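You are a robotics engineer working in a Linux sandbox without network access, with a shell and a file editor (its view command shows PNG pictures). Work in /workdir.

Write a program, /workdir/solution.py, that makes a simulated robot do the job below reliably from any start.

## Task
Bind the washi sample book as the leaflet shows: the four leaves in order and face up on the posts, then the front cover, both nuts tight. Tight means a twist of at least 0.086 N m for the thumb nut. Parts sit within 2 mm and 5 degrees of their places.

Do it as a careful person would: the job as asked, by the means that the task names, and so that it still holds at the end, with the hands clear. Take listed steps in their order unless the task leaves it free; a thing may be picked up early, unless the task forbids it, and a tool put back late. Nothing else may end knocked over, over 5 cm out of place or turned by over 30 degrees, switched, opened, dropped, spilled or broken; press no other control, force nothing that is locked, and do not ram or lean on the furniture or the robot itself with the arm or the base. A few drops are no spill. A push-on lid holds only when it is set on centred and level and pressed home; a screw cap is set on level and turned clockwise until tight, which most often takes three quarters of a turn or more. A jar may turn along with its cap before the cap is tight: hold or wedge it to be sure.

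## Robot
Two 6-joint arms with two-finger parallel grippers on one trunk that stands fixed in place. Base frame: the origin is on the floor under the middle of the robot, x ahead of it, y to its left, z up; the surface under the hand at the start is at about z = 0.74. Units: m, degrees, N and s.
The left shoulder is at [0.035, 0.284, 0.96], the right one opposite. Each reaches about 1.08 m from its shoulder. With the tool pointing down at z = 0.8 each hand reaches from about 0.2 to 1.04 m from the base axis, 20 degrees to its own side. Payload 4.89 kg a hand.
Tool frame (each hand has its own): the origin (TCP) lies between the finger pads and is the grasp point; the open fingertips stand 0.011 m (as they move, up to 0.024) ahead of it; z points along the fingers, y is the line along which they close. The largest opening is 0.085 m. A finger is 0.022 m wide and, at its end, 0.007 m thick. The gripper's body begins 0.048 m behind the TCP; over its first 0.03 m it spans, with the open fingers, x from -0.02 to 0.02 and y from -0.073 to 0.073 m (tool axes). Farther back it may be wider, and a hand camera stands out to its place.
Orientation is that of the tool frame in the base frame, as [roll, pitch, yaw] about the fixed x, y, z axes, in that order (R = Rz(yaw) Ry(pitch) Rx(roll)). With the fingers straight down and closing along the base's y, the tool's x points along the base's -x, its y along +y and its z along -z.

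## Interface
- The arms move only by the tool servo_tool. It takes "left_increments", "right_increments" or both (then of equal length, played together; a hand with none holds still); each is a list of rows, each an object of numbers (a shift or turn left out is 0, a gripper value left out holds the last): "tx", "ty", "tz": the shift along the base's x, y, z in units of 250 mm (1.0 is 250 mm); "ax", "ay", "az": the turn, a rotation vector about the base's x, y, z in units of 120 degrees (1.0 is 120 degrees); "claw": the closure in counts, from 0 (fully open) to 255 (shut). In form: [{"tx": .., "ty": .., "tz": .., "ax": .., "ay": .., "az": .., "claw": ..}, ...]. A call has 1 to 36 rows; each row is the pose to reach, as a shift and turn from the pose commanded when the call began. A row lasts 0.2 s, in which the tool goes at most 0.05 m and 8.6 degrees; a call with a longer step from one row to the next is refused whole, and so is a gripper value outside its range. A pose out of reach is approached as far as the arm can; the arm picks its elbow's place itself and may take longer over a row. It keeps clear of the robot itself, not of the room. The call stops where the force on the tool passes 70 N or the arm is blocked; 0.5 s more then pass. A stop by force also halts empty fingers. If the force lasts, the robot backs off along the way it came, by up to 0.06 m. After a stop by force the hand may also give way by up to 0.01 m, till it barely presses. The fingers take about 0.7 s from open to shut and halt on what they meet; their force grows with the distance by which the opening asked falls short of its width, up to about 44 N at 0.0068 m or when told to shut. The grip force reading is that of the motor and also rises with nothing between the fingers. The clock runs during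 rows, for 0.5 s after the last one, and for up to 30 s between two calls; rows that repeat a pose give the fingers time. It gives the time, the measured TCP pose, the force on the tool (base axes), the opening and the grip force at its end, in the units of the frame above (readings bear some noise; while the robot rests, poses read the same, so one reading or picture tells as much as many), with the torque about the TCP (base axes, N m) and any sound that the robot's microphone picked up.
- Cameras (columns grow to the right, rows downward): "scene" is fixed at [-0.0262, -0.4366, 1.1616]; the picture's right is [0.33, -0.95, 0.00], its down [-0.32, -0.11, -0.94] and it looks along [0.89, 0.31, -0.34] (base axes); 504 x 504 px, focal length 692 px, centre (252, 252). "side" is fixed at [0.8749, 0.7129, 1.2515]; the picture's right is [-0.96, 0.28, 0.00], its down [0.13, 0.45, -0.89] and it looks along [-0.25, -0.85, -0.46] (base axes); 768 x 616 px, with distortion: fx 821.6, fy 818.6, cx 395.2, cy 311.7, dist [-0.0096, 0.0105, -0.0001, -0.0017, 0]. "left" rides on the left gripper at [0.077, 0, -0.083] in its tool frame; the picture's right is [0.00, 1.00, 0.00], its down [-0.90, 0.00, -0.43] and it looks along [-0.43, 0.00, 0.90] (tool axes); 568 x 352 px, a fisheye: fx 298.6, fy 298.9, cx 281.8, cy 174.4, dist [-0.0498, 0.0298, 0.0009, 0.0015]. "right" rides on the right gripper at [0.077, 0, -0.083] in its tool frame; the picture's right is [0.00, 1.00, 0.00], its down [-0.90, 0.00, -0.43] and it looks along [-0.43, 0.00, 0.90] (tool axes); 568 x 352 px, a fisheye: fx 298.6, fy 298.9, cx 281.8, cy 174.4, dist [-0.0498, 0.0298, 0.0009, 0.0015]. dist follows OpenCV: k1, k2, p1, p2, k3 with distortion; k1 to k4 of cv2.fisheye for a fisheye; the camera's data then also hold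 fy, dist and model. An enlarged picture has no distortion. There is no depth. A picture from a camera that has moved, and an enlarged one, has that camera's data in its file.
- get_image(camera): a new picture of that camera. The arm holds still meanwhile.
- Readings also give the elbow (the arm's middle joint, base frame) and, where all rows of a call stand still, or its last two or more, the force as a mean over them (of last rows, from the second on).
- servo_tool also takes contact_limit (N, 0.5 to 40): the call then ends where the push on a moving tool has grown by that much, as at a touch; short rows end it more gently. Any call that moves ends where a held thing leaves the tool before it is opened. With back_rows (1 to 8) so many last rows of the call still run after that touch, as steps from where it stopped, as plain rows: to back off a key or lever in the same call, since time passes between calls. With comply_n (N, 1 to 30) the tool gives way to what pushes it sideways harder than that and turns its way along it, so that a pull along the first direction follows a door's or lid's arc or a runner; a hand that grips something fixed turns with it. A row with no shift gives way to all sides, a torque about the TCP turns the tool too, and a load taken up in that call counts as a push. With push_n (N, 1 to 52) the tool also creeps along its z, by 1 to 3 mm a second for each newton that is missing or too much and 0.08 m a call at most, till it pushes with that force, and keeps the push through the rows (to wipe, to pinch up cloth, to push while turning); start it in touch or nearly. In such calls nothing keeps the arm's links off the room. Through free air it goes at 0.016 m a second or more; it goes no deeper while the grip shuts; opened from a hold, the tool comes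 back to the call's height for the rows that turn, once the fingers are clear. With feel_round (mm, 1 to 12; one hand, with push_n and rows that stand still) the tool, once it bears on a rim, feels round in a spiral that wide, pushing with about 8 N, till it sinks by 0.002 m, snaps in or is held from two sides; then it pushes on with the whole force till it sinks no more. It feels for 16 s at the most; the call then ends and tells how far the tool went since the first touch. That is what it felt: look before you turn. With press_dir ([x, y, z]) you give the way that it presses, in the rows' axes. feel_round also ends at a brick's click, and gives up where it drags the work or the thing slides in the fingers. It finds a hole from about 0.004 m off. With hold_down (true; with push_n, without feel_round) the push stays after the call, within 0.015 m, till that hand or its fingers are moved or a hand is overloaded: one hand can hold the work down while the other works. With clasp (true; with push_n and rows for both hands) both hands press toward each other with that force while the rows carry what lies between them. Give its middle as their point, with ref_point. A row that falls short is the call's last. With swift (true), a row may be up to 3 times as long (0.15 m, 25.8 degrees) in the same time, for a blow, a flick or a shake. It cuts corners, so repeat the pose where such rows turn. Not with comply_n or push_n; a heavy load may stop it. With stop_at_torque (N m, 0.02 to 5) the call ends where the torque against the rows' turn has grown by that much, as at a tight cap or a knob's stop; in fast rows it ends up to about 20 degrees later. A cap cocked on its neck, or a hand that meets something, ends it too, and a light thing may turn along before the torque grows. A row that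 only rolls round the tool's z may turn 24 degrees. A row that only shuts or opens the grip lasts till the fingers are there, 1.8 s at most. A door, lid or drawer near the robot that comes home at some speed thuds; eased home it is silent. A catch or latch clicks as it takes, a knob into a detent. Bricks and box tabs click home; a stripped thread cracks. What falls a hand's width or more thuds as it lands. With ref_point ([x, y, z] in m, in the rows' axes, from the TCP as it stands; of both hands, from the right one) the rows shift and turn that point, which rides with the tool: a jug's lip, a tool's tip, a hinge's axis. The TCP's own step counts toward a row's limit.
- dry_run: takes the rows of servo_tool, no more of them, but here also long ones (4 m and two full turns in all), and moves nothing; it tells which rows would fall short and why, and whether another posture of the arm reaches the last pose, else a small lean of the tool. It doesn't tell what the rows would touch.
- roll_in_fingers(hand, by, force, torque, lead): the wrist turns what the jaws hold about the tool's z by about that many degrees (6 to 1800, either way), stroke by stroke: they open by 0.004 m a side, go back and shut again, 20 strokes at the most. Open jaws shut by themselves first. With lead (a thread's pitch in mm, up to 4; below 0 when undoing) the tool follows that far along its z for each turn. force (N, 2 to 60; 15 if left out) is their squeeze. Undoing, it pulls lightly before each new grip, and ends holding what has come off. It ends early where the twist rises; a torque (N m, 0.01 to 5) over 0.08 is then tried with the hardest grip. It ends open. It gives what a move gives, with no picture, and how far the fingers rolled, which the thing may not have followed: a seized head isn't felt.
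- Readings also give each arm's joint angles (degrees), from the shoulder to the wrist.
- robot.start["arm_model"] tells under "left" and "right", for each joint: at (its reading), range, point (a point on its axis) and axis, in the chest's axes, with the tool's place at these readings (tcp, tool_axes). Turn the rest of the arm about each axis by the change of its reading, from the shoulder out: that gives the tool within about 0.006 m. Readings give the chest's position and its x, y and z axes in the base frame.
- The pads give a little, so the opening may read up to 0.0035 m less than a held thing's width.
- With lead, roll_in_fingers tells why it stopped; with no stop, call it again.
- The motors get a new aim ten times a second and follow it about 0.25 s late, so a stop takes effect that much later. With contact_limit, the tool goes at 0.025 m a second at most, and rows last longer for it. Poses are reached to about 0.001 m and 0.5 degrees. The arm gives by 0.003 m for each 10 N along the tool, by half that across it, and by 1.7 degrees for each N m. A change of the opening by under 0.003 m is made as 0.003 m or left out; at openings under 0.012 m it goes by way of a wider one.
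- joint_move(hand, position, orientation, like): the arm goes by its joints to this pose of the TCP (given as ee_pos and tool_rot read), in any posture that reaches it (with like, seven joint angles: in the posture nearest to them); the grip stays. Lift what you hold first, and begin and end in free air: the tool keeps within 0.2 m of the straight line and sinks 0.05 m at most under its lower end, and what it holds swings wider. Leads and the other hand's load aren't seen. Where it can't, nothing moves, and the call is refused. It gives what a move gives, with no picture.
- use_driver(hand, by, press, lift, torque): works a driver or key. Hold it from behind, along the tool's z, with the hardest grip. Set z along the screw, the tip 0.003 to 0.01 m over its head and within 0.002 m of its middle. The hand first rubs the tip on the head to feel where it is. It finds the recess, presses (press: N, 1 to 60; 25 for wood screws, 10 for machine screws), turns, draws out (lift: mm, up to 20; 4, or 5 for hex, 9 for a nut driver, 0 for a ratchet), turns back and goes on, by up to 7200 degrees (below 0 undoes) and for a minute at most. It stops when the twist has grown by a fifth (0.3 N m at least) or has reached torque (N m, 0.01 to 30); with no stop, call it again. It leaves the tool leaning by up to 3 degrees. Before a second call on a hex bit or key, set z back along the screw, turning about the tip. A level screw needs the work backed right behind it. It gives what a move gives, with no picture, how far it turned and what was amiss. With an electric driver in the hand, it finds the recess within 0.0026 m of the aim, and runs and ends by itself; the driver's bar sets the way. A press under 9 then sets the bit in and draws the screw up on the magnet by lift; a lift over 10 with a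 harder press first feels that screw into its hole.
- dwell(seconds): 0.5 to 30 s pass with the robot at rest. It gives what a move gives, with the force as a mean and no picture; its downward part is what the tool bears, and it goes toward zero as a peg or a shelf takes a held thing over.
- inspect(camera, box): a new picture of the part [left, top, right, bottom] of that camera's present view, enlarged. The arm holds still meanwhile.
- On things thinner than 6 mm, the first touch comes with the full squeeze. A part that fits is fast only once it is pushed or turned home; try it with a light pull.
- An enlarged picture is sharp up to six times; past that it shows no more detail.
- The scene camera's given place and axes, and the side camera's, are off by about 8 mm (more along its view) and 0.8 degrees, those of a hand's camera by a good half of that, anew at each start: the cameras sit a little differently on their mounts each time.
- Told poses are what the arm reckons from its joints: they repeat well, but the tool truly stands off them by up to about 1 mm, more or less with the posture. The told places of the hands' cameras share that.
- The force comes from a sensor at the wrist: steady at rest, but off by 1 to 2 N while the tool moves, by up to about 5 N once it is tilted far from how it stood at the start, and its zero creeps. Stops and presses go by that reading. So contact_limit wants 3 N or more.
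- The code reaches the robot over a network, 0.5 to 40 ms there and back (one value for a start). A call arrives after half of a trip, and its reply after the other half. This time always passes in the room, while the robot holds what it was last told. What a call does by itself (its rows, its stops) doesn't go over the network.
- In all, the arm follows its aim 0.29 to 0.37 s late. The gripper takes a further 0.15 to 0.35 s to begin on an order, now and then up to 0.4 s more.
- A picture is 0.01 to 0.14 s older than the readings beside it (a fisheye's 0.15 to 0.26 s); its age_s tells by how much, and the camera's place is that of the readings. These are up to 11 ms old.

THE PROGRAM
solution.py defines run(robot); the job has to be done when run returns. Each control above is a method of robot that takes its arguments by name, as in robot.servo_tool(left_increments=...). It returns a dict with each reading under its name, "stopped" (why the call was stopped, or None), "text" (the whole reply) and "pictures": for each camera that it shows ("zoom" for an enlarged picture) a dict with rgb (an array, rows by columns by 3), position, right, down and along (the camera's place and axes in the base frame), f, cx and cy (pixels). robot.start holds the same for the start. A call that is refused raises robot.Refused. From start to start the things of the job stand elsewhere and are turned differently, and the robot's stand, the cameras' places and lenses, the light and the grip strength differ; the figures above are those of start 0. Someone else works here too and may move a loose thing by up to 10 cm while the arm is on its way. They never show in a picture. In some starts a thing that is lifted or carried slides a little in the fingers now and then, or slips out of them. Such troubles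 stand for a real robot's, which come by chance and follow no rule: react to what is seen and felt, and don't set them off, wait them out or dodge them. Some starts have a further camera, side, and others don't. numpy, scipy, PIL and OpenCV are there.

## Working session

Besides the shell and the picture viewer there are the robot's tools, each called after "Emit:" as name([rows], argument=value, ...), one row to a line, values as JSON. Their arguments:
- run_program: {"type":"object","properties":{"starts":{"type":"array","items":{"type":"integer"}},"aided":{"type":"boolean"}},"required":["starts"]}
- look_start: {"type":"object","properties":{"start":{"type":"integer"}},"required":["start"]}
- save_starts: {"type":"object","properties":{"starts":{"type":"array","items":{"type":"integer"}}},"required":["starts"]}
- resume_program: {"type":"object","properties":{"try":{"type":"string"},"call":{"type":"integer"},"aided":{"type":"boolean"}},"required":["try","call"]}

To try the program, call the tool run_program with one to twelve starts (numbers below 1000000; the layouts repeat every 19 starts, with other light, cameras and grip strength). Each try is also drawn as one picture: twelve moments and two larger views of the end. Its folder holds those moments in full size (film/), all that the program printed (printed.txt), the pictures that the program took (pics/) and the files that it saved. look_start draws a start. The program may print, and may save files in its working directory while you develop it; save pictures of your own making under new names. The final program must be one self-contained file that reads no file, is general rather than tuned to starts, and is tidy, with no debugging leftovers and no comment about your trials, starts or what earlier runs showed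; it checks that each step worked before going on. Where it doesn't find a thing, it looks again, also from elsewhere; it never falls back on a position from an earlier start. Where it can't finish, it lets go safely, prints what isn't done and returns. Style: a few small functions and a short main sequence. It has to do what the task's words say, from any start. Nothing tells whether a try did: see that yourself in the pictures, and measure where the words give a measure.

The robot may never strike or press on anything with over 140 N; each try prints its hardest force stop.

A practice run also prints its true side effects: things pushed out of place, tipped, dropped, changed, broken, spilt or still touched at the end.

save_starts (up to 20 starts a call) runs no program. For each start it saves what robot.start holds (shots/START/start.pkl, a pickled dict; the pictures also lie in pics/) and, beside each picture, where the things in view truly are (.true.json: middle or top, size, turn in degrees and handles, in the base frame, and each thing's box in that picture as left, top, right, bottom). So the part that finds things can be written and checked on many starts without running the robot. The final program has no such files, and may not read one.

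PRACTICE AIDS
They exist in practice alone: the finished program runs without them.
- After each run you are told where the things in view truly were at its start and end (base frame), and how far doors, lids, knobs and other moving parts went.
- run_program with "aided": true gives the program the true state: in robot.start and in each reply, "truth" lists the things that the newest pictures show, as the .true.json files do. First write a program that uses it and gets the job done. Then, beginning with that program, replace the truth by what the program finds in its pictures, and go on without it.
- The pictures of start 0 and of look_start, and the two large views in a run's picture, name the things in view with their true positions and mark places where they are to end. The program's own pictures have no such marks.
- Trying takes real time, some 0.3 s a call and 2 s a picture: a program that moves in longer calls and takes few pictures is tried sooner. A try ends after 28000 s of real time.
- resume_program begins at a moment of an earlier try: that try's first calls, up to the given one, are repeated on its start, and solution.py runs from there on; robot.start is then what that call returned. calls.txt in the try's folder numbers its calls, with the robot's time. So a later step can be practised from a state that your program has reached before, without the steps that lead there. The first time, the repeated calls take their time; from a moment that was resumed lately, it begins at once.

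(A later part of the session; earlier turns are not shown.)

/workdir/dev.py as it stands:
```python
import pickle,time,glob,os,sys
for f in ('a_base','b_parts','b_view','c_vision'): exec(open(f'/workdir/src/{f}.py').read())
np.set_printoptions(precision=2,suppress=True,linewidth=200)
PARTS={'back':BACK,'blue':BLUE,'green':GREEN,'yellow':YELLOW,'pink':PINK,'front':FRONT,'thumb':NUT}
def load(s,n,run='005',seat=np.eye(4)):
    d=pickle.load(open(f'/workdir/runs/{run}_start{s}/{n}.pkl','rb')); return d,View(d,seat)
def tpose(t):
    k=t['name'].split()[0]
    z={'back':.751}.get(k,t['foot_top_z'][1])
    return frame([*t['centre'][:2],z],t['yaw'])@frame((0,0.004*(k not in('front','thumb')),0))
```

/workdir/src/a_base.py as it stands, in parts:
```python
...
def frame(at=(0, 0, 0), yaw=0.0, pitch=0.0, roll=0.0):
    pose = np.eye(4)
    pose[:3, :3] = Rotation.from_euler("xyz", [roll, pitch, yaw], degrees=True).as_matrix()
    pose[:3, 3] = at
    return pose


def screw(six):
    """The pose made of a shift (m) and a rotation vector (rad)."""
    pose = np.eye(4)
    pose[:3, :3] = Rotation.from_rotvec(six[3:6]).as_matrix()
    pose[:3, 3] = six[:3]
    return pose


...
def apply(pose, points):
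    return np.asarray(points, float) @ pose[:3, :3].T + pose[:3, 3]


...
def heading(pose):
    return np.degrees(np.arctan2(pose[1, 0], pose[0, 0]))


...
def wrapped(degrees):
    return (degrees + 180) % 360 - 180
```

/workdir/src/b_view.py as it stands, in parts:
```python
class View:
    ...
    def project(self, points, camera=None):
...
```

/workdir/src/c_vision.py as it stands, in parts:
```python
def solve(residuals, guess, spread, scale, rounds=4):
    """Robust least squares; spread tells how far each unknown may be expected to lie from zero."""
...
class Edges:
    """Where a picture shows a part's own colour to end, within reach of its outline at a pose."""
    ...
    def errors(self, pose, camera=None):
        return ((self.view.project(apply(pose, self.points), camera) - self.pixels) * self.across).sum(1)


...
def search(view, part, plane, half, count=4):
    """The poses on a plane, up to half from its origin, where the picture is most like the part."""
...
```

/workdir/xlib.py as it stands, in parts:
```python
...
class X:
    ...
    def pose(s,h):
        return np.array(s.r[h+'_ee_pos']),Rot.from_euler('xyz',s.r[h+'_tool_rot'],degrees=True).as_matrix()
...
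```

```bash
cd /workdir && cat xlib.py e3.py lay.py cat.py; nproc; free -g
```

```text
import numpy as np, pickle, cv2
from scipy.spatial.transform import Rotation as Rot
def down(yaw, lean=0):
    """tool x along heading yaw, z down"""
    return Rot.from_euler('z',yaw,degrees=True).as_matrix()@np.diag([1.,-1,-1])@Rot.from_euler('y',lean,degrees=True).as_matrix()
class X:
    def __init__(s,robot):
        s.robot=robot; s.r=robot.start; s.cmd={h:s.pose(h) for h in('left','right')}; s.truth={}; s.note(robot.start); s.log=[]
    def note(s,r):
        if 'left_ee_pos' in r: s.r=r
        for t in r.get('truth',[]) or []:
            s.truth[t['name']]=t
        return r
    def pose(s,h):
        return np.array(s.r[h+'_ee_pos']),Rot.from_euler('xyz',s.r[h+'_tool_rot'],degrees=True).as_matrix()
    def show(s,h,tag=''):
        r=s.r
        print(tag,'t',r['time'],r[h+'_ee_pos'],r[h+'_tool_rot'],'F',r[h+'_contact_force'],'T',r[h+'_torque'],'gap',r[h+'_finger_gap'],r[h+'_grip_force'],'q',r[h+'_joint angles'],r['stopped'])
    def move(s,h,p=None,R=None,claw=None,step=0.04,turn=8,hold=0,rv=None,**kw):
        p0,R0=s.cmd[h]
        d=np.zeros(3) if p is None else np.array(p)-p0
        w=np.zeros(3) if R is None else np.degrees(Rot.from_matrix(R@R0.T).as_rotvec())
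        if rv is not None: w=np.array(rv,float)
        n=max(1,int(np.ceil(max(np.linalg.norm(d)/step,np.linalg.norm(w)/turn))))
        n=min(n,36-hold)
        rows=[]
        for k in list(range(1,n+1))+[n]*hold:
            row=dict(zip(('tx','ty','tz','ax','ay','az'),map(float,np.r_[d/0.25,w/120]*k/n)))
            if claw is not None: row['claw']=claw
            rows.append(row)
        r=s.note(s.robot.servo_tool(**{h+'_increments':rows},**kw))
        s.cmd[h]=(p0+d,Rot.from_rotvec(w,degrees=True).as_matrix()@R0)
        if r['stopped'] or 'push_n' in kw: s.cmd[h]=s.pose(h)
        return r
    def err(s,h,tag=''):
        p,R=s.pose(h); c=s.cmd[h]
        print(tag,'err mm',np.round((p-c[0])*1e3,1),'deg',np.round(Rot.from_matrix(R@c[1].T).as_rotvec(degrees=True),2),'t',s.r['time'])
    def tr(s,*names):
        for t in s.r.get('truth') or []:
            if any(n in t['name'] for n in names): print('    truth',t)
    def pic(s,h,name,box=None):
        r=s.robot.get_image(camera=h) if box is None else s.robot.inspect(camera=h,box=box)
        p=r['pictures'][h if box is None else 'zoom']
        s.note(r)
        d=dict(p); 
        if h in('left','right'): d['tool']=s.pose(h)
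        d['truth']=r.get('truth')
        pickle.dump(d,open(name+'.pkl','wb')); cv2.imwrite(name+'.png',p['rgb'][...,::-1])
        return r
def boxof(x,h,pts,pad=12):
    p,R=x.pose(h)
    M=np.array([[0,1,0],[-0.9026,0,-0.4305],[-0.4305,0,0.9026]]).T
    q=((np.array(pts)-p)@R-[0.077,0,-0.083])@M
    r=np.hypot(q[:,0],q[:,1]); th=np.arctan2(r,q[:,2]); td=th*(1-0.0498*th**2+0.0298*th**4)
    u=q[:,:2]*(td/r)[:,None]*298.6+[281.8,174.4]
    lo=np.maximum(u.min(0)-pad,0); hi=np.minimum(u.max(0)+pad,[568,352])
    return [int(lo[0]),int(lo[1]),int(hi[0]),int(hi[1])]
def corners(t,z):
    a=np.radians(t['yaw']); e=np.array([np.cos(a),np.sin(a),0]); f=np.array([-np.sin(a),np.cos(a),0])
    c=np.array([*t['centre'][:2],z])
    return [c+e*i*t['size'][0]/2+f*j*t['size'][1]/2 for i in(-1,1) for j in(-1,1)]
def run(robot):
    x=X(robot)
    import json
    park={'left':[0.42,0.40,1.02],'right':[0.38,-0.40,1.02]}
    yaw={'left':180,'right':180}
    def go(h,p,y,lean=0):
        while abs(y-yaw[h])>150:
            yaw[h]+=150*np.sign(y-yaw[h]); x.move(h,None,down(yaw[h]))
        x.move(h,p,down(y,lean)); yaw[h]=y
    def wrap(y): return (y-60)%180+60+(0 if (y-60)%180>40 else 180)
    go('right',park['right'],180)
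    for h,v in(('left',[0.70,0.12,1.02]),('right',[0.52,-0.08,1.02])):
        go(h,v,135); r=x.pic(h,h+'_survey')
        x.pic(h,h+'_surveyz',[0,0,568,352])
        T=dict(x.truth)
        b=T['back cover']; c=np.array(b['centre'])
        for k,(y,z,lean,dx) in enumerate([(180,0.84,0,0),(90,0.80,0,0),(270,0.80,0,0),(180,0.80,0,0),(180,0.83,20,0),(180,0.83,-20,0),(180,0.86,0,0.05)]):
            R=down(y,lean)
            p=np.array([c[0],c[1],0.751])-R[:,2]*(z-0.751)-R[:,0]*0.02+R[:,1]*dx
            go(h,p,y,lean)
            x.pic(h,f'{h}_cal{k}',boxof(x,h,corners(b,0.751),20))
            x.tr('back')
        go(h,[c[0],c[1],0.79],180); x.move(h,claw=230,hold=2)
        x.move(h,[c[0],c[1],0.768],step=0.002,contact_limit=3); x.show(h,'touch')
        x.move(h,[c[0],c[1],0.83],claw=0)
        for n in (('blue sample leaf','pink sample leaf','yellow sample leaf') if h=='left' else ('green sample leaf','front cover')):
            t=x.truth[n]; c=np.array(t['centre']); y=wrap(t['yaw'])
            base=np.array([0.06,0.42 if h=='left' else -0.42]); d=c[:2]-base; r=np.linalg.norm(d)
            cc=base+d*min(1,0.9/r)
            go(h,[cc[0],cc[1],0.83],y)
            x.pic(h,n.split()[0],boxof(x,h,corners(t,0.764),20)); x.tr(n)
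            if n.startswith('front') or n.startswith('pink'):
                x.pic(h,n.split()[0]+'_hole',boxof(x,h,[c+down(y)[:,0]*0.045+down(y)[:,1]*k for k in(-.03,.03)],20))
        if h=='right':
            r=x.pic('scene','scene')
            for k,t in enumerate([t for t in robot.start['truth'] if t['name']=='thumb nut']):
                c=np.array(t['centre']); R=down(180)
                go(h,c-R[:,0]*0.065+[0,0,0.05],180)
                x.pic(h,f'nut{k}',boxof(x,h,corners(t,0.759),25)); x.tr('nut')
                go(h,c+[0,0,0.05],180)
                x.pic(h,f'nut{k}o',boxof(x,h,corners(t,0.759),25))
        go(h,np.r_[x.cmd[h][0][:2],0.9],yaw[h])
        go(h,park[h],180)
import json,pickle,glob,sys,numpy as np
def things(s):
    T={}
    for f in glob.glob(f'shots/{s}/pics/*.true.json'):
        for t in json.load(open(f))['things']:
            T[(t['name'],tuple(t['centre']))]=t
    return list(T.values())
if __name__=='__main__':
  for s in range(19):
    T=things(s); m=[t for t in T if 'mat' in t['name']][0]
    a=np.radians(m['yaw']); R=np.array([[np.cos(a),-np.sin(a)],[np.sin(a),np.cos(a)]])
    out=f'{s:2d} '
    for t in sorted(T,key=lambda t:t['name']):
        if t['name'] in('back cover','sample book leaflet','thumb nut'):
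            uv=R.T@(np.array(t['centre'][:2])-m['centre'][:2])
            out+='%s (%.3f %.3f %4d) '%(t['name'][:5],*uv,(t['yaw']-m['yaw']+180)%360-180)
    for n in ('yellow','blue','back'):
        c=np.array([t for t in T if t['name'].startswith(n)][0]['centre'][:2])
        out+=' %s L%.3f R%.3f'%(n,np.linalg.norm(c-[.06,.42]),np.linalg.norm(c-[.06,-.42]))
    print(out)
import sys,numpy as np
from PIL import Image
# usage: cat.py out cols scale files...
out,cols,sc=sys.argv[1],int(sys.argv[2]),float(sys.argv[3])
ims=[Image.open(f).convert('RGB') for f in sys.argv[4:]]
ims=[i.resize((int(i.width*sc),int(i.height*sc)),Image.LANCZOS) if sc!=1 else i for i in ims]
W=max(i.width for i in ims);H=max(i.height for i in ims)
rows=(len(ims)+cols-1)//cols
M=Image.new('RGB',(W*cols,H*rows))
for k,i in enumerate(ims): M.paste(i,(k%cols*W,k//cols*H))
M.save(out)
2
               total        used        free      shared  buff/cache   available
Mem:               3           0           3           0           0           3
Swap:              0           0           0
```

View /workdir/start0/pics/000_side.png

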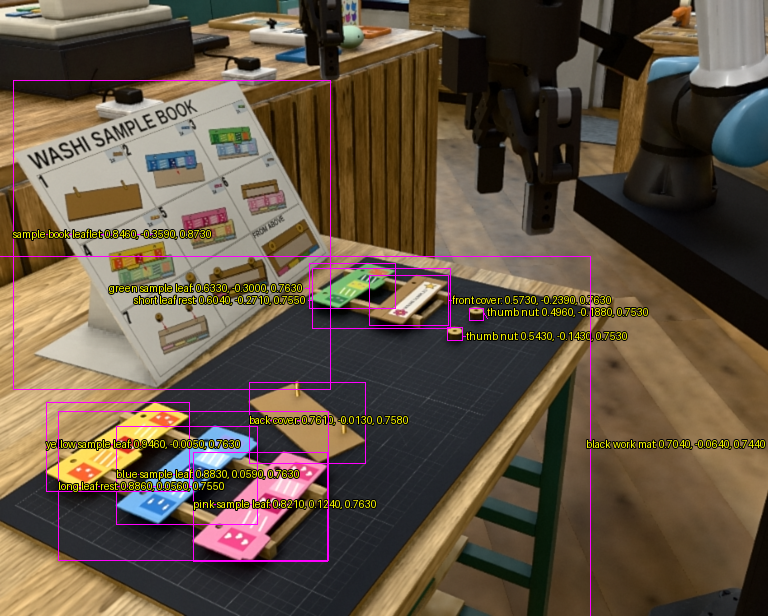

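```bash
cd /workdir && python3 cat.py v/m.png 4 0.7 runs/005_start0/{left_cal0,left_cal1,left_cal4,left_cal5,blue,yellow,green,front,nut0,nut0o,pink_hole,front_hole}.png; python3 -c "
import pickle
d=pickle.load(open('runs/005_start0/left_cal0.pkl','rb'))
print({k:v for k,v in d.items() if k not in('rgb',)})"; python3 lay.py
```

```text
{'position': array([ 0.7048, -0.014 ,  0.9231]), 'right': array([-0.0015,  1.    ,  0.0029]), 'down': array([9.035e-01, 1.000e-04, 4.285e-01]), 'along': array([ 0.4285,  0.0033, -0.9035]), 'f': 513.4, 'cx': 287.0, 'cy': 376.0, 'age_s': 0.238, 'tool': (array([ 0.781 , -0.0129,  0.8398]), array([[-0.99999695, -0.00174228, -0.00174837],
       [-0.00174533,  0.99999696,  0.00174228],
       [ 0.00174533,  0.00174533, -0.99999695]])), 'truth': [{'name': 'back cover', 'centre': [0.761, -0.013, 0.758], 'size': [0.14, 0.058, 0.021], 'yaw': 112.0, 'tilt': 0, 'foot_top_z': [0.748, 0.769]}, {'name': 'blue sample leaf', 'centre': [0.883, 0.059, 0.763], 'size': [0.14, 0.058, 0.002], 'yaw': -134.0, 'tilt': 0, 'foot_top_z': [0.762, 0.764]}, {'name': 'green sample leaf', 'centre': [0.633, -0.3, 0.763], 'size': [0.14, 0.058, 0.002], 'yaw': -139.0, 'tilt': 0, 'foot_top_z': [0.762, 0.764]}, {'name': 'yellow sample leaf', 'centre': [0.946, -0.005, 0.763], 'size': [0.14, 0.058, 0.002], 'yaw': -138.0, 'tilt': 0, 'foot_top_z': [0.762, 0.764]}, {'name': 'pink sample leaf', 'centre': [0.821, 0.124, 0.763], 'size': [0.14, 0.058, 0.002], 'yaw': -133.0, 'tilt': 0, 'foot_top_z': [0.762, 0.764]}, {'name': 'front cover', 'centre': [0.573, -0.239, 0.763], 'size': [0.14, 0.05, 0.003], 'yaw': -134.0, 'tilt': 0, 'foot_top_z': [0.762, 0.765]}, {'name': 'thumb nut', 'centre': [0.543, -0.143, 0.753], 'size': [0.018, 0.018, 0.011], 'yaw': -136.0, 'tilt': 0, 'foot_top_z': [0.748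, 0.759]}, {'name': 'thumb nut', 'centre': [0.496, -0.188, 0.753], 'size': [0.018, 0.018, 0.011], 'yaw': -136.0, 'tilt': 0, 'foot_top_z': [0.748, 0.759]}, {'name': 'black work mat', 'centre': [0.704, -0.064, 0.744], 'size': [0.68, 0.36, 0.008], 'yaw': -136.0, 'tilt': 0, 'foot_top_z': [0.74, 0.748]}, {'name': 'long leaf rest', 'centre': [0.886, 0.056, 0.755], 'size': [0.09, 0.26, 0.014], 'yaw': -136.0, 'tilt': 0, 'foot_top_z': [0.748, 0.762]}, {'name': 'short leaf rest', 'centre': [0.604, -0.271, 0.755], 'size': [0.09, 0.17, 0.014], 'yaw': -136.0, 'tilt': 0, 'foot_top_z': [0.748, 0.762]}, {'name': 'sample book leaflet', 'centre': [0.846, -0.359, 0.873], 'size': [0.42, 0.193, 0.265], 'yaw': -131.0, 'tilt': 0, 'foot_top_z': [0.74, 1.005]}]}
 0 back  (-0.076 0.003 -112) sampl (0.103 0.311    5) thumb (0.171 -0.055    0) thumb (0.236 -0.055    0)  yellow L0.983 R0.978 blue L0.899 R0.952 back L0.824 R0.811
 1 back  (0.003 0.007   26) sampl (0.097 0.313    0) thumb (0.182 -0.069    4) thumb (0.252 -0.059  104)  yellow L0.913 R1.012 blue L0.833 R0.996 back L0.727 R0.776
 2 back  (-0.011 0.003  128) sampl (0.025 0.315   -3) thumb (0.158 -0.066  161) thumb (0.207 -0.059  -63)  yellow L0.893 R0.950 blue L0.809 R0.931 back L0.717 R0.724
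 3 back  (-0.059 0.020  -58) sampl (0.027 0.322   -4) thumb (0.198 -0.058   52) thumb (0.253 -0.041  -92)  yellow L0.986 R0.979 blue L0.902 R0.952 back L0.842 R0.798
 4 back  (-0.016 0.021  131) sampl (0.011 0.344   -3) thumb (0.148 -0.069 -120) thumb (0.235 -0.054    0)  yellow L0.953 R1.027 blue L0.872 R1.007 back L0.787 R0.809
 5 back  (-0.000 0.016    0) sampl (0.071 0.323   -1) thumb (0.151 -0.074  178) thumb (0.235 -0.055    0)  yellow L0.912 R0.998 blue L0.830 R0.980 back L0.738 R0.765
 6 back  (-0.015 0.021  -19) sampl (0.011 0.294    0) thumb (0.183 -0.066   52) thumb (0.235 -0.055    0)  yellow L0.923 R0.916 blue L0.837 R0.892 back L0.779 R0.693
 7 back  (-0.041 0.014  -80) sampl (0.087 0.309   -4) thumb (0.170 -0.055    0) thumb (0.252 -0.062 -180)  yellow L0.889 R1.037 blue L0.811 R1.024 back L0.715 R0.849
 8 back  (-0.000 0.016    0) sampl (-0.019 0.307    1) thumb (0.177 -0.074  -92) thumb (0.218 -0.066 -128)  yellow L0.898 R0.989 blue L0.817 R0.972 back L0.729 R0.756
 9 back  (0.000 0.016    0) sampl (-0.054 0.326    5) thumb (0.170 -0.055    0) thumb (0.235 -0.055    0)  yellow L0.882 R0.943 blue L0.798 R0.924 back L0.722 R0.709
10 back  (-0.013 0.036  142) sampl (0.129 0.296   -1) thumb (0.170 -0.054    0) thumb (0.235 -0.053    0)  yellow L0.889 R0.967 blue L0.806 R0.949 back L0.744 R0.750
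11 back  (-0.051 0.008  -86) sampl (-0.091 0.332   -8) thumb (0.170 -0.054    0) thumb (0.212 -0.047  171)  yellow L0.907 R0.881 blue L0.821 R0.858 back L0.759 R0.691
12 back  (0.000 0.016    0) sampl (0.045 0.306    4) thumb (0.151 -0.055 -157) thumb (0.202 -0.038  152)  yellow L0.986 R0.979 blue L0.902 R0.952 back L0.828 R0.740
13 back  (-0.008 -0.003  -61) sampl (0.049 0.315   -6) thumb (0.152 -0.073  138) thumb (0.235 -0.056    0)  yellow L0.917 R0.922 blue L0.831 R0.897 back L0.748 R0.686
14 back  (-0.008 0.014  127) sampl (-0.018 0.328   12) thumb (0.157 -0.045 -176) thumb (0.206 -0.056  -15)  yellow L0.933 R1.047 blue L0.855 R1.030 back L0.751 R0.823
15 back  (-0.001 0.016    0) sampl (-0.059 0.328    6) thumb (0.170 -0.054    0) thumb (0.221 -0.038   -1)  yellow L0.891 R0.965 blue L0.808 R0.947 back L0.724 R0.732
16 back  (-0.025 0.016 -168) sampl (-0.064 0.327   -9) thumb (0.170 -0.055    0) thumb (0.204 -0.070   45)  yellow L0.923 R0.916 blue L0.837 R0.892 back L0.775 R0.702
17 back  (-0.023 0.029   10) sampl (-0.025 0.296    2) thumb (0.170 -0.055    0) thumb (0.224 -0.042   62)  yellow L0.912 R0.998 blue L0.830 R0.980 back L0.757 R0.790
18 back  (-0.014 0.006  151) thumb (0.170 -0.054    0) thumb (0.209 -0.073   20)  yellow L0.939 R0.963 blue L0.855 R0.940 back L0.770 R0.738
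```

View /workdir/v/m.png

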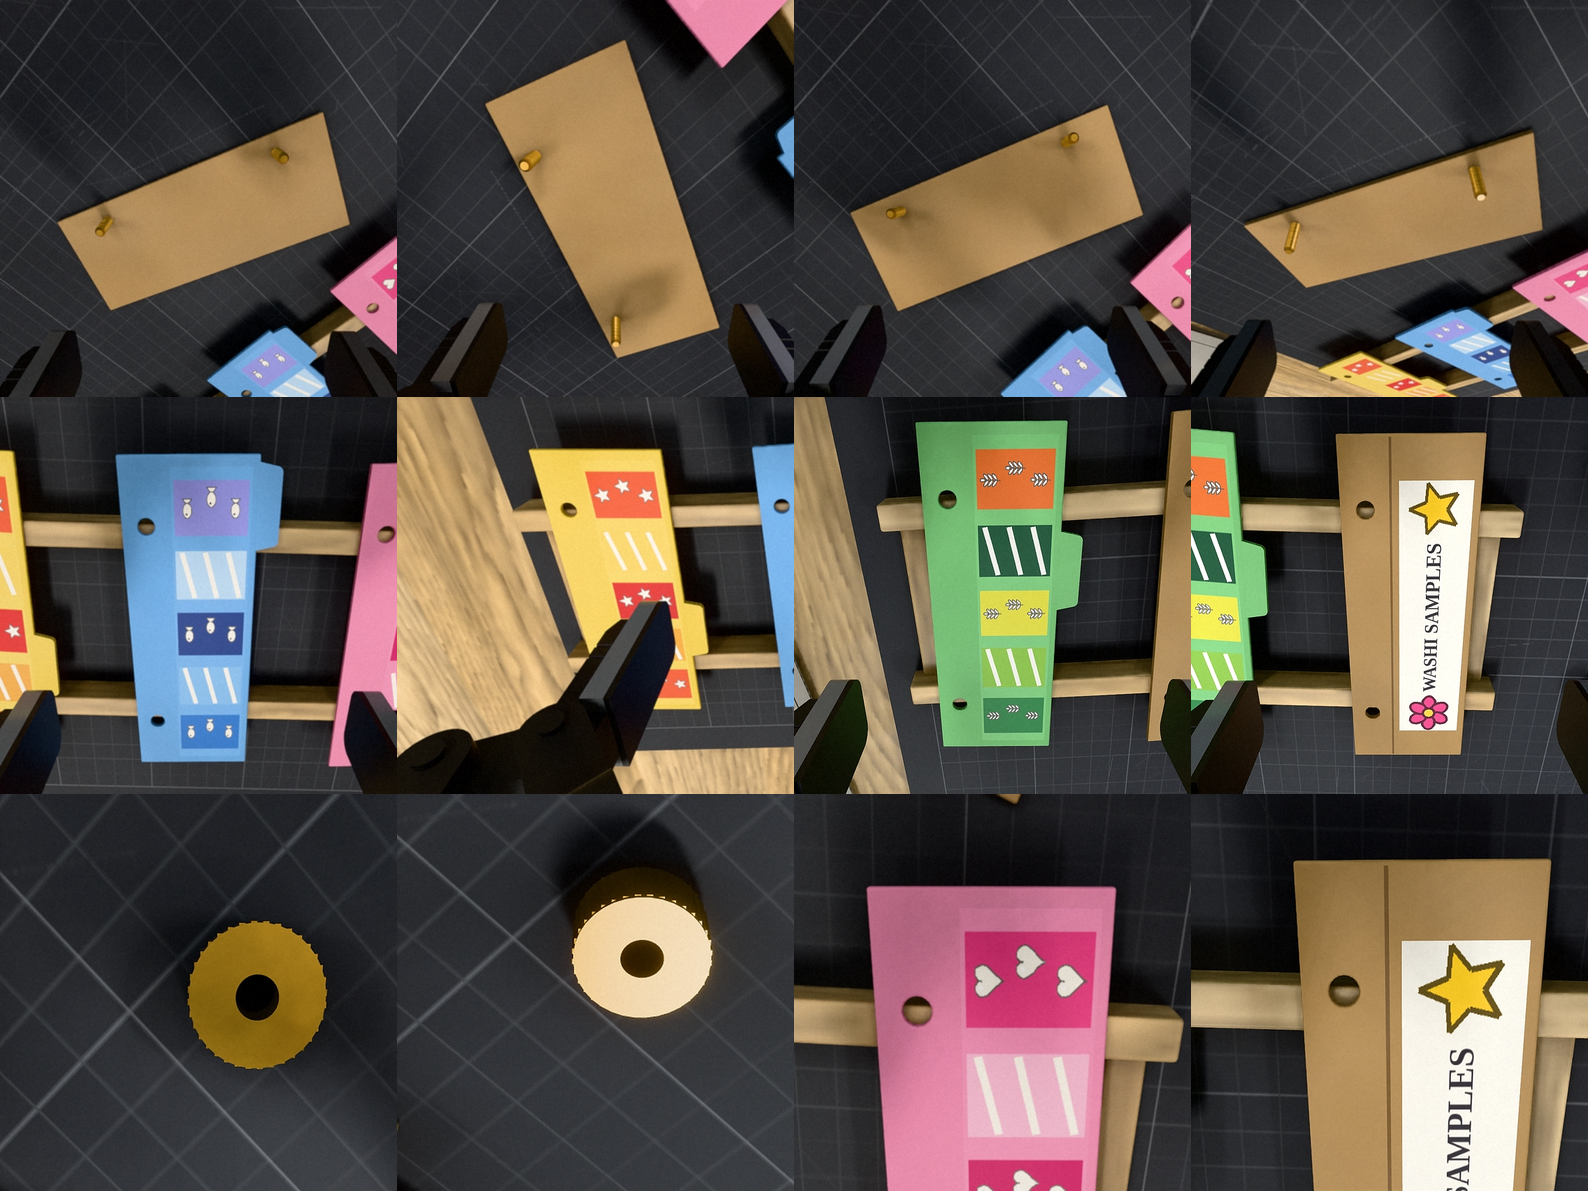

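```bash
cd /workdir && cat >> dev.py <<'E'
def overlay(v,P,pose,img=None,col=(255,0,0)):
    img=np.ascontiguousarray(v.picture['rgb']).copy() if img is None else img
    for p in v.project(apply(pose,P.points)):
        if np.all(abs(p)<5000): cv2.circle(img,tuple(np.round(p*16).astype(int).tolist()),14,col,-1,cv2.LINE_AA,4)
    return img
def show(ims,cols=4,sc=0.7,out='v/m.png'):
    ims=[cv2.resize(np.asarray(i,np.uint8),None,fx=sc,fy=sc,interpolation=cv2.INTER_AREA) for i in ims]
    H=max(i.shape[0] for i in ims);W=max(i.shape[1] for i in ims)
    M=np.zeros((H*((len(ims)+cols-1)//cols),W*cols,3),np.uint8)
    for k,i in enumerate(ims): M[k//cols*H:k//cols*H+i.shape[0],k%cols*W:k%cols*W+i.shape[1]]=i
    cv2.imwrite(out,M[...,::-1])
E
cat > t2.py <<'E'
from dev import *
ims=[]
def calib(views,P,pose,zfix=None):
    # unknown: seat(6), part(6)
    x=np.zeros(12)
    E=[]
    for v in views:
        ps=search(v,P,frame(pose[:3,3]),0.03,1)
        p=ps[0]
        if abs(wrapped(heading(p)-heading(pose)))>90: p=p@frame((0,-.008,0),180)
        p,sh=fit(v,P,p,rise=.01,lean=.02)
        E.append(Edges(v,P,p,0.5*MM))
    def res(x): return np.concatenate([e.errors(pose@screw(x[6:]),e.view.told@screw(x[:6])) for e in E])
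    sp=[.01]*3+[.02]*3+[.03,.03,zfix or .01,1e-4,1e-4,.2]
    for sc in (20,5,1,.5): x=solve(res,x,sp,sc,3)
    return x,[np.median(abs(e.errors(pose@screw(x[6:]),e.view.told@screw(x[:6])))) for e in E]
if __name__=='__main__':
  for s in (0,1,2,6,7,10):
    for h in ('left','right'):
        D=[load(s,f'{h}_cal{k}') for k in range(7)]
        t=tpose([t for t in D[0][0]['truth'] if t['name'].startswith('back')][0])
        for name,idx,z in (('all',range(7),None),('allz',range(7),1e-7),('012z',(0,1,2),1e-7),('12z',(1,2),1e-7),('01z',(0,1),1e-7),('012',(0,1,2),None),('1245',(1,2,4,5),None)):
            t0=time.time()
            x,r=calib([D[k][1] for k in idx],BACK,t,z)
            print(s,h[0],'%5s'%name,'seat',x[:3]*1e3,np.degrees(x[3:6]),'part',x[6:9]*1e3,'%.2f'%np.degrees(x[11]),'res',np.array(r),'%.1f'%(time.time()-t0))
E
python3 t2.py
```

```text
0 l   all seat [-1.45 -0.46 -5.76] [ 0.31  0.25 -0.41] part [-0.16 -0.77  0.89] 0.32 res [0.39 1.17 0.48 0.95 1.83 0.1  0.21] 1.0
0 l  allz seat [-1.22 -2.28 -4.92] [-0.09  0.14 -0.4 ] part [-0.35 -0.79  0.  ] 0.43 res [0.29 1.38 0.2  0.9  3.07 0.23 0.32] 1.0
0 l  012z seat [-1.02 -2.64 -5.23] [-0.24  0.04 -0.39] part [-0.48 -0.87 -0.  ] 0.54 res [0.13 1.47 0.13] 0.4
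0 l   12z seat [-0.56 -3.31 -5.48] [-0.44 -0.17 -0.14] part [-0.5  -0.97 -0.  ] -0.38 res [0.51 0.92] 0.3
0 l   01z seat [-5.85  0.02 -6.3 ] [0.84 1.21 0.69] part [ 0.57  0.3  -0.  ] -0.80 res [0.38 0.09] 0.3
0 l   012 seat [-1.02 -3.53 -3.34] [-0.24  0.04 -0.39] part [-0.47 -0.88 -2.09] 0.54 res [0.13 1.47 0.13] 0.4
0 l  1245 seat [-0.99  1.28 -7.23] [ 0.59  0.14 -0.16] part [-0.02 -0.72  2.04] -0.02 res [1.36 0.83 0.12 0.09] 0.6
0 r   all seat [-5.29  5.25 -2.99] [ 0.67  0.2  -0.51] part [0.4  0.08 1.38] 0.60 res [5.03 0.51 0.79 0.57 4.97 0.3  0.21] 1.0
0 r  allz seat [-5.13  5.33 -1.92] [ 0.93  0.23 -1.17] part [ 0.35 -0.06  0.  ] 1.21 res [4.   0.41 0.85 0.68 6.99 0.57 0.18] 1.0
0 r  012z seat [-2.99  7.84 -1.01] [ 2.07 -0.75 -0.3 ] part [ 0.18 -0.09  0.  ] 0.36 res [1.06 1.22 0.3 ] 0.4
0 r   12z seat [-2.97  1.32 -1.63] [-0.49 -0.73 -0.25] part [ 0.52 -0.03 -0.  ] 0.33 res [1.16 0.11] 0.3
0 r   01z seat [-7.63  2.76 -2.88] [0.64 0.96 0.59] part [ 2.33 -0.57 -0.  ] -0.37 res [0.28 0.1 ] 0.3
0 r   012 seat [-2.99  9.   -3.45] [ 2.07 -0.75 -0.3 ] part [ 0.17 -0.1   2.7 ] 0.36 res [1.06 1.19 0.3 ] 0.4
0 r  1245 seat [-4.75  8.22 -5.75] [ 0.99  0.15 -0.63] part [-0.11  0.18  4.15] 0.82 res [0.56 1.43 0.19 0.07] 0.6
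1 l   all seat [-4.64 -0.21 -1.68] [-0.07  0.73 -0.4 ] part [ 0.37 -0.52 -0.33] 1.01 res [0.86 0.1  0.53 0.35 0.26 0.17 0.44] 1.0
1 l  allz seat [-4.73  0.01 -1.95] [-0.05  0.75 -0.36] part [ 0.39 -0.54 -0.  ] 1.00 res [0.82 0.1  0.55 0.37 0.52 0.16 0.46] 1.0
1 l  012z seat [-4.22 -1.   -2.13] [-0.39  0.5   0.44] part [ 0.35 -0.58 -0.  ] 0.29 res [0.15 0.17 0.41] 0.4
1 l   12z seat [-3.1   0.84 -2.23] [0.26 0.06 0.18] part [ 0.34 -0.58 -0.  ] 0.30 res [0.22 0.28] 0.3
1 l   01z seat [-4.48 -0.44 -2.21] [-0.26  0.58  0.3 ] part [ 0.48 -0.56 -0.  ] 0.33 res [0.21 0.11] 0.3
1 l   012 seat [-4.23 -2.7   1.58] [-0.37  0.5   0.44] part [ 0.36 -0.59 -4.11] 0.30 res [0.15 0.17 0.42] 0.4
1 l  1245 seat [-4.37 -0.02 -1.69] [ 0.01  0.61 -0.12] part [ 0.38 -0.51 -0.33] 0.68 res [0.11 0.53 0.16 0.13] 0.6
1 r   all seat [ -3.61   2.55 -11.86] [-0.2   0.13 -0.02] part [-0.15  0.37  1.16] -0.01 res [1.8  0.17 0.36 0.33 0.07 1.69 0.12] 1.0
1 r  allz seat [ -2.5    1.53 -10.77] [-0.37 -0.29  0.28] part [-0.14  0.31  0.  ] -0.44 res [2.29 0.2  0.4  0.59 0.64 0.5  0.26] 1.0
1 r  012z seat [ -1.65   4.96 -11.06] [ 0.79 -0.65  0.52] part [-0.14  0.45  0.  ] -0.82 res [0.33 0.3  0.16] 0.4
1 r   12z seat [ -3.94   2.36 -10.95] [-0.11  0.22  0.17] part [-0.17  0.39 -0.  ] -0.09 res [0.3  0.25] 0.3
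1 r   01z seat [ -4.57   1.38 -11.14] [-0.11  0.43  0.27] part [-1.06 -0.   -0.  ] -0.24 res [0.13 0.06] 0.3
1 r   012 seat [ -1.64   5.93 -13.13] [ 0.79 -0.65  0.53] part [-0.14  0.45  2.29] -0.83 res [0.32 0.3  0.16] 0.4
1 r  1245 seat [ -4.43   3.75 -10.5 ] [ 0.24  0.37 -0.52] part [ 0.02  0.32 -0.12] 0.55 res [0.4  0.59 0.07 0.12] 0.5
2 l   all seat [ 0.55 -6.44 -2.43] [-0.34 -0.48  0.22] part [-0.67  1.42  1.46] -0.27 res [1.92 0.25 0.78 0.23 0.36 0.22 0.71] 0.9
2 l  allz seat [ 1.68 -7.91 -0.73] [-0.67 -0.9   0.59] part [-0.52  1.41  0.  ] -0.72 res [1.89 0.23 0.55 0.19 0.77 0.5  0.52] 1.0
2 l  012z seat [-0.15 -7.26 -1.2 ] [-0.41 -0.02 -0.18] part [-0.99  1.45  0.  ] 0.25 res [0.19 0.18 0.73] 0.4
2 l   12z seat [-0.34 -4.96 -1.34] [ 0.5  -0.24 -0.05] part [-0.05  1.54  0.  ] 0.34 res [0.33 0.22] 0.3
2 l   01z seat [-1.5  -5.62 -1.28] [-0.11  0.06 -0.24] part [-0.35  0.39  0.  ] 0.34 res [0.07 0.15] 0.3
2 l   012 seat [-0.27 -6.48 -2.84] [-0.42  0.02 -0.24] part [-0.98  1.43  1.83] 0.32 res [0.18 0.18 0.76] 0.4
2 l  1245 seat [-0.48 -6.09 -2.41] [-0.23 -0.05 -0.28] part [-0.71  1.46  1.73] 0.40 res [0.29 0.34 0.2  0.16] 0.5
2 r   all seat [4.44 2.43 2.16] [ 0.69  0.1  -1.12] part [-0.84  0.36  2.33] 1.27 res [2.29 0.24 0.48 0.54 0.26 2.83 1.34] 0.9
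2 r  allz seat [4.65 1.28 4.12] [ 0.64  0.05 -1.2 ] part [-0.85  0.34  0.  ] 1.37 res [2.24 0.27 0.44 0.67 0.39 3.51 1.35] 0.9
2 r  012z seat [5.68 1.97 3.54] [ 0.87 -0.69  0.08] part [-0.71  0.31  0.  ] 0.09 res [0.1  0.65 0.83] 0.4
2 r   12z seat [4.77 1.04 4.15] [ 0.52 -0.13 -0.11] part [-0.77  0.35  0.  ] 0.10 res [0.17 0.58] 0.3
2 r   01z seat [6.24 1.35 3.34] [ 0.82 -0.65 -0.43] part [-1.25  0.75  0.  ] 0.58 res [0.14 0.33] 0.3
2 r   012 seat [5.69 2.62 2.19] [ 0.87 -0.69  0.08] part [-0.71  0.31  1.49] 0.08 res [0.1  0.66 0.83] 0.4
2 r  1245 seat [5.64 1.97 2.73] [ 0.56 -0.58  1.32] part [-0.71  0.2   1.88] -0.94 res [0.96 0.07 0.24 2.08] 0.5
6 l   all seat [-0.03 -2.55  3.23] [ 0.27  0.49 -0.94] part [ 1.13 -0.76  1.51] 0.90 res [0.52 0.16 0.43 0.57 0.13 0.77 0.48] 0.9
6 l  allz seat [-0.54 -3.29  4.32] [ 0.23  0.64 -1.07] part [ 1.1  -0.76  0.  ] 1.03 res [0.23 0.18 0.57 0.35 0.56 1.96 0.3 ] 0.9
6 l  012z seat [-0.42 -3.95  4.3 ] [-0.05  0.56 -0.46] part [ 1.24 -0.72  0.  ] 0.42 res [0.13 0.21 0.69] 0.4
6 l   12z seat [ 0.46 -3.26  4.56] [0.22 0.23 0.52] part [ 1.2  -0.65  0.  ] -0.44 res [0.38 0.14] 0.3
6 l   01z seat [-0.06 -4.24  4.35] [-0.12  0.41 -0.14] part [ 1.28 -0.81  0.  ] 0.01 res [0.2  0.14] 0.3
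6 l   012 seat [-0.4   0.89 -5.88] [-0.05  0.55 -0.35] part [ 1.22 -0.67 11.3 ] 0.31 res [0.13 0.22 0.64] 0.4
6 l  1245 seat [-0.18 -1.7   2.91] [ 0.47  0.48 -0.02] part [ 1.18 -0.64  2.02] 0.07 res [0.4  0.21 0.24 0.1 ] 0.5
6 r   all seat [3.2  2.9  4.05] [-0.35 -0.26 -0.63] part [-0.42 -0.85  0.98] 1.34 res [1.05 0.37 0.5  0.2  0.2  0.81 1.69] 0.9
6 r  allz seat [2.94 2.2  5.04] [-0.48 -0.15 -0.86] part [-0.9  -0.84  0.  ] 1.56 res [1.07 0.18 0.84 0.4  0.47 0.57 1.21] 0.9
6 r  012z seat [3.6  0.54 4.96] [-1.09 -0.41  0.15] part [-1.34 -0.78  0.  ] 0.75 res [0.17 0.44 0.29] 0.4
6 r   12z seat [1.   3.34 5.33] [-0.12  0.28  0.13] part [-0.98 -0.89  0.  ] 0.75 res [0.35 0.19] 0.3
6 r   01z seat [ 3.37 -0.73  5.13] [-1.5  -0.21 -0.15] part [-1.71 -1.01  0.  ] 0.94 res [0.18 0.18] 0.3
6 r   012 seat [3.58 1.62 2.68] [-1.09 -0.41  0.15] part [-1.34 -0.78  2.53] 0.76 res [0.17 0.43 0.29] 0.4
6 r  1245 seat [1.82 3.08 4.64] [-0.33  0.14  0.16] part [-0.7  -0.89  1.15] 0.86 res [1.01 0.13 0.26 0.13] 0.5
7 l   all seat [-0.73  0.28  3.4 ] [ 0.13  0.28 -0.77] part [ 1.05  1.03 -0.98] 0.92 res [1.41 0.19 0.21 1.07 0.78 0.2  0.17] 0.9
7 l  allz seat [-0.14  0.42  2.61] [-0.    0.04 -0.36] part [ 1.13  1.08 -0.  ] 0.39 res [0.9  0.33 0.37 0.89 1.64 0.17 0.19] 0.9
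7 l  012z seat [-0.94  1.59  2.62] [0.41 0.39 0.07] part [ 1.55  1.01 -0.  ] 0.13 res [0.14 0.3  0.2 ] 0.4
7 l   12z seat [-1.28  0.81  2.58] [ 0.2   0.39 -0.19] part [1.16 0.99 0.  ] 0.38 res [0.17 0.13] 0.3
7 l   01z seat [-0.59  1.8   2.82] [0.41 0.11 0.05] part [0.98 1.39 0.  ] 0.05 res [0.08 0.12] 0.3
7 l   012 seat [-0.91 -0.1   6.12] [0.4  0.38 0.1 ] part [ 1.55  1.03 -3.87] 0.10 res [0.14 0.31 0.19] 0.4
7 l  1245 seat [ 0.5  -0.81  3.61] [-0.25 -0.39  0.83] part [ 1.32  0.96 -1.04] -0.81 res [0.28 0.13 0.22 0.18] 0.5
7 r   all seat [-4.62 -2.93  6.26] [-0.41  0.36  0.36] part [ 0.3  -0.64  0.6 ] 0.44 res [4.07 0.32 0.25 0.66 1.56 0.53 0.04] 0.9
7 r  allz seat [-4.6  -3.4   6.84] [-0.47  0.33  0.52] part [ 0.36 -0.63  0.  ] 0.27 res [4.02 0.35 0.24 0.59 1.9  0.73 0.06] 0.9
7 r  012z seat [-2.11 -2.4   7.15] [ 0.   -0.78  0.46] part [ 0.4 -0.8 -0. ] 0.15 res [0.08 0.4  0.29] 0.4
7 r   12z seat [-4.59 -2.43  6.31] [-0.1   0.34  0.45] part [ 0.38 -0.7   0.  ] 0.45 res [0.35 0.17] 0.3
7 r   01z seat [-4.41 -1.5   6.45] [0.41 0.02 0.09] part [ 1.18 -0.63  0.  ] 0.56 res [0.15 0.19] 0.3
7 r   012 seat [-2.11 -2.45  7.27] [ 0.   -0.78  0.46] part [ 0.4  -0.8  -0.13] 0.15 res [0.08 0.4  0.29] 0.4
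7 r  1245 seat [-3.79 -0.6   4.94] [0.22 0.2  0.36] part [ 0.7  -0.64  1.58] 0.35 res [0.17 0.49 0.11 0.07] 0.5
10 l   all seat [-0.25  3.28 -1.5 ] [ 0.58  0.32 -0.7 ] part [-0.22 -0.08  0.48] 0.31 res [1.45 0.18 0.56 1.13 0.22 0.12 1.16] 0.9
10 l  allz seat [-0.34  3.01 -1.16] [ 0.56  0.35 -0.8 ] part [-0.14 -0.09  0.  ] 0.44 res [1.41 0.19 0.55 1.06 0.56 0.26 0.99] 0.9
10 l  012z seat [-1.15  4.39 -0.72] [1.13 0.43 0.59] part [ 0.04 -0.12 -0.  ] -0.82 res [0.31 0.57 0.2 ] 0.4
10 l   12z seat [ 0.44  2.36 -1.02] [ 0.36 -0.03 -0.12] part [ 0.05  0.04 -0.  ] -0.25 res [0.15 0.38] 0.3
10 l   01z seat [ 1.22  2.6  -0.82] [ 0.42 -0.13 -0.06] part [ 0.58 -0.1  -0.  ] -0.41 res [0.42 0.12] 0.2
10 l   012 seat [-1.03 -1.22 11.1 ] [1.14 0.38 0.67] part [  0.06  -0.13 -13.14] -0.91 res [0.35 0.54 0.17] 0.4
10 l  1245 seat [-2.11  2.27 -1.22] [ 0.16  1.15 -2.14] part [-0.13 -0.06  0.76] 1.93 res [0.13 0.76 0.16 0.25] 0.5
10 r   all seat [ 1.35 -0.44 -7.36] [-0.6  -0.39 -1.69] part [-0.54  0.66  0.83] 1.15 res [1.08 0.2  1.52 0.59 0.34 2.69 0.28] 0.9
10 r  allz seat [ 1.5  -1.06 -6.52] [-0.68 -0.43 -1.66] part [-0.49  0.72  0.  ] 1.11 res [0.97 0.21 1.6  0.67 0.57 2.97 0.23] 0.9
10 r  012z seat [ 4.5   0.86 -6.41] [ 0.08 -1.51 -0.43] part [ 0.64  1.01 -0.  ] -0.19 res [0.1  0.89 0.9 ] 0.4
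10 r   12z seat [ 1.12  0.31 -6.65] [-0.18 -0.25 -0.15] part [ 0.44  0.75 -0.  ] -0.68 res [0.07 1.16] 0.2
10 r   01z seat [ 4.45 -0.25 -6.61] [-0.11 -1.32 -0.68] part [ 0.24  1.56 -0.  ] 0.06 res [0.07 0.26] 0.2
10 r   012 seat [ 4.52  0.69 -6.05] [ 0.08 -1.52 -0.43] part [ 0.64  1.01 -0.4 ] -0.20 res [0.1  0.89 0.9 ] 0.4
10 r  1245 seat [ 1.65 -0.01 -9.  ] [-0.73 -0.76  2.33] part [0.44 0.79 2.44] -2.89 res [0.53 0.47 0.44 0.89] 0.5
```

```bash
cd /workdir && grep -h touch runs/005_start*/printed.txt | cut -c1-330; ls runs/005_start0 | head -80 | tr '\n' ' '; head -30 runs/005_start0/calls.txt | cut -c1-200
```

```text
touch t 28.7 [0.7547, -0.0129, 0.7763] [-180.0, 4.7, 180.0] F [0.3, -0.2, 1.1] T [0.0, 0.03, 0.0] gap 0.008 0.1 q [23.1, 55.3, 0.0, 64.1, 123.6, 91.9, 23.0] stopped in row 8 (left hand): the force on the tool changed by as much as was asked; the commanded pose now lies on the row's line, as far along as the tool got
touch t 67.9 [0.758, -0.0136, 0.7756] [179.9, 1.9, -179.9] F [0.7, 0.3, 1.5] T [-0.04, 0.08, -0.02] gap 0.0088 0.1 q [20.8, 54.7, 0.0, 64.4, 120.9, 90.5, 20.7] stopped in row 10 (right hand): the force on the tool changed by as much as was asked; the commanded pose now lies on the row's line, as far along as the tool got
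touch t 28.6 [0.6814, 0.0438, 0.7743] [180.0, 0.1, 179.8] F [0.5, 0.6, 0.8] T [-0.08, 0.07, 0.02] gap 0.0092 0.0 q [20.6, 45.7, 0.0, 82.2, 128.0, 90.0, 20.4] stopped in row 11 (left hand): the force on the tool changed by as much as was asked; the commanded pose now lies on the row's line, as far along as the tool got
touch t 67.7 [0.6819, 0.0443, 0.7757] [180.0, 0.1, -179.7] F [-0.3, 0.2, 1.4] T [-0.04, -0.06, 0.02] gap 0.0084 0.0 q [26.8, 51.3, 0.0, 70.7, 122.1, 90.0, 26.6] stopped in row 11 (right hand): the force on the tool changed by as much as was asked; the commanded pose now lies on the row's line, as far along as the tool got
touch t 28.4 [0.6782, 0.005, 0.7753] [179.9, 0.2, 179.8] F [-0.2, 0.5, 0.5] T [-0.07, -0.04, 0.01] gap 0.0087 0.1 q [23.6, 47.6, 0.0, 78.2, 126.0, 90.1, 23.3] stopped in row 10 (left hand): the force on the tool changed by as much as was asked; the commanded pose now lies on the row's line, as far along as the tool got
touch t 66.8 [0.678, 0.0051, 0.7749] [179.9, 0.1, -179.8] F [0.0, -0.2, 1.7] T [0.04, 0.0, -0.01] gap 0.0084 0.0 q [24.2, 48.3, 0.0, 76.9, 125.4, 90.0, 24.1] stopped in row 10 (right hand): the force on the tool changed by as much as was asked; the commanded pose now lies on the row's line, as far along as the tool got
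touch t 28.5 [0.6455, 0.0061, 0.7749] [179.9, 0.2, 179.9] F [0.3, 0.1, 1.2] T [-0.01, 0.02, 0.02] gap 0.0081 0.2 q [24.5, 44.7, 0.0, 84.1, 128.9, 90.2, 24.4] stopped in row 11 (left hand): the force on the tool changed by as much as was asked; the commanded pose now lies on the row's line, as far along as the tool got
touch t 67.7 [0.6465, 0.0067, 0.7748] [179.9, 0.0, 179.9] F [-0.9, 0.3, 1.6] T [-0.04, -0.14, 0.02] gap 0.0081 0.0 q [25.3, 45.5, 0.0, 82.4, 127.9, 89.9, 25.5] stopped in row 11 (right hand): the force on the tool changed by as much as was asked; the commanded pose now lies on the row's line, as far along as the tool got
touch t 29.5 [0.6608, -0.0748, 0.775] [179.8, 0.0, 179.7] F [0.4, -0.2, 1.4] T [0.03, 0.07, 0.0] gap 0.0071 0.0 q [29.6, 51.8, 0.0, 69.9, 121.5, 90.2, 29.3] stopped in row 11 (left hand): the force on the tool changed by as much as was asked; the commanded pose now lies on the row's line, as far along as the tool got
touch t 67.9 [0.6604, -0.0741, 0.7752] [179.9, 0.2, -179.7] F [1.1, -0.3, 1.2] T [0.04, 0.11, 0.01] gap 0.0085 0.0 q [18.8, 42.0, 0.0, 89.3, 131.6, 89.9, 18.5] stopped in row 10 (right hand): the force on the tool changed by as much as was asked; the commanded pose now lies on the row's line, as far along as the tool got
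touch t 29.1 [0.7109, 0.1245, 0.7749] [-179.9, -0.1, 179.9] F [-0.2, 0.4, 0.8] T [-0.06, -0.05, 0.01] gap 0.0087 0.1 q [13.6, 44.4, 0.0, 84.6, 129.0, 89.9, 13.4] stopped in row 11 (left hand): the force on the tool changed by as much as was asked; the commanded pose now lies on the row's line, as far along as the tool got
touch t 68.2 [0.6999, 0.1246, 0.7775] [179.8, 7.4, 180.0] F [-0.6, 0.4, 1.2] T [-0.06, -0.07, -0.01] gap 0.0076 0.1 q [32.3, 57.5, 0.0, 60.1, 124.0, 93.8, 32.1] stopped in row 5 (right hand): the force on the tool changed by as much as was asked; the commanded pose now lies on the row's line, as far along as the tool got
blue.pkl blue.png calls.txt film film.png front.pkl front.png front_hole.pkl front_hole.png green.pkl green.png left_cal0.pkl left_cal0.png left_cal1.pkl left_cal1.png left_cal2.pkl left_cal2.png left_cal3.pkl left_cal3.png left_cal4.pkl left_cal4.png left_cal5.pkl left_cal5.png left_cal6.pkl left_cal6.png left_survey.pkl left_survey.png left_surveyz.pkl left_surveyz.png nut0.pkl nut0.png nut0o.pkl nut0o.png nut1.pkl nut1.png nut1o.pkl nut1o.png pics pink.pkl pink.png pink_hole.pkl pink_hole.png printed.txt right_cal0.pkl right_cal0.png right_cal1.pkl right_cal1.png right_cal2.pkl right_cal2.png right_cal3.pkl right_cal3.png right_cal4.pkl right_cal4.png right_cal5.pkl right_cal5.png right_cal6.pkl right_cal6.png right_survey.pkl right_survey.png right_surveyz.pkl right_surveyz.png scene.pkl scene.png solution.py yellow.pkl yellow.png 1 2.3 s servo_tool
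2 4.2 s servo_tool
3 4.2 s get_image
4 4.3 s inspect
5 6.4 s servo_tool
6 6.4 s inspect
7 9.5 s servo_tool
8 9.5 s inspect
9 14.0 s servo_tool
10 15.5 s servo_tool
11 15.5 s inspect
12 18.6 s servo_tool
13 18.6 s inspect
14 19.9 s servo_tool
15 19.9 s inspect
16 21.7 s servo_tool
17 21.8 s inspect
18 23.1 s servo_tool
19 23.1 s inspect
20 24.4 s servo_tool
21 26.5 s servo_tool
22 28.7 s servo_tool
23 30.4 s servo_tool
24 32.3 s servo_tool
25 32.3 s inspect
26 33.6 s servo_tool
27 33.7 s inspect
28 33.7 s inspect
29 35.0 s servo_tool
30 35.0 s inspect
```

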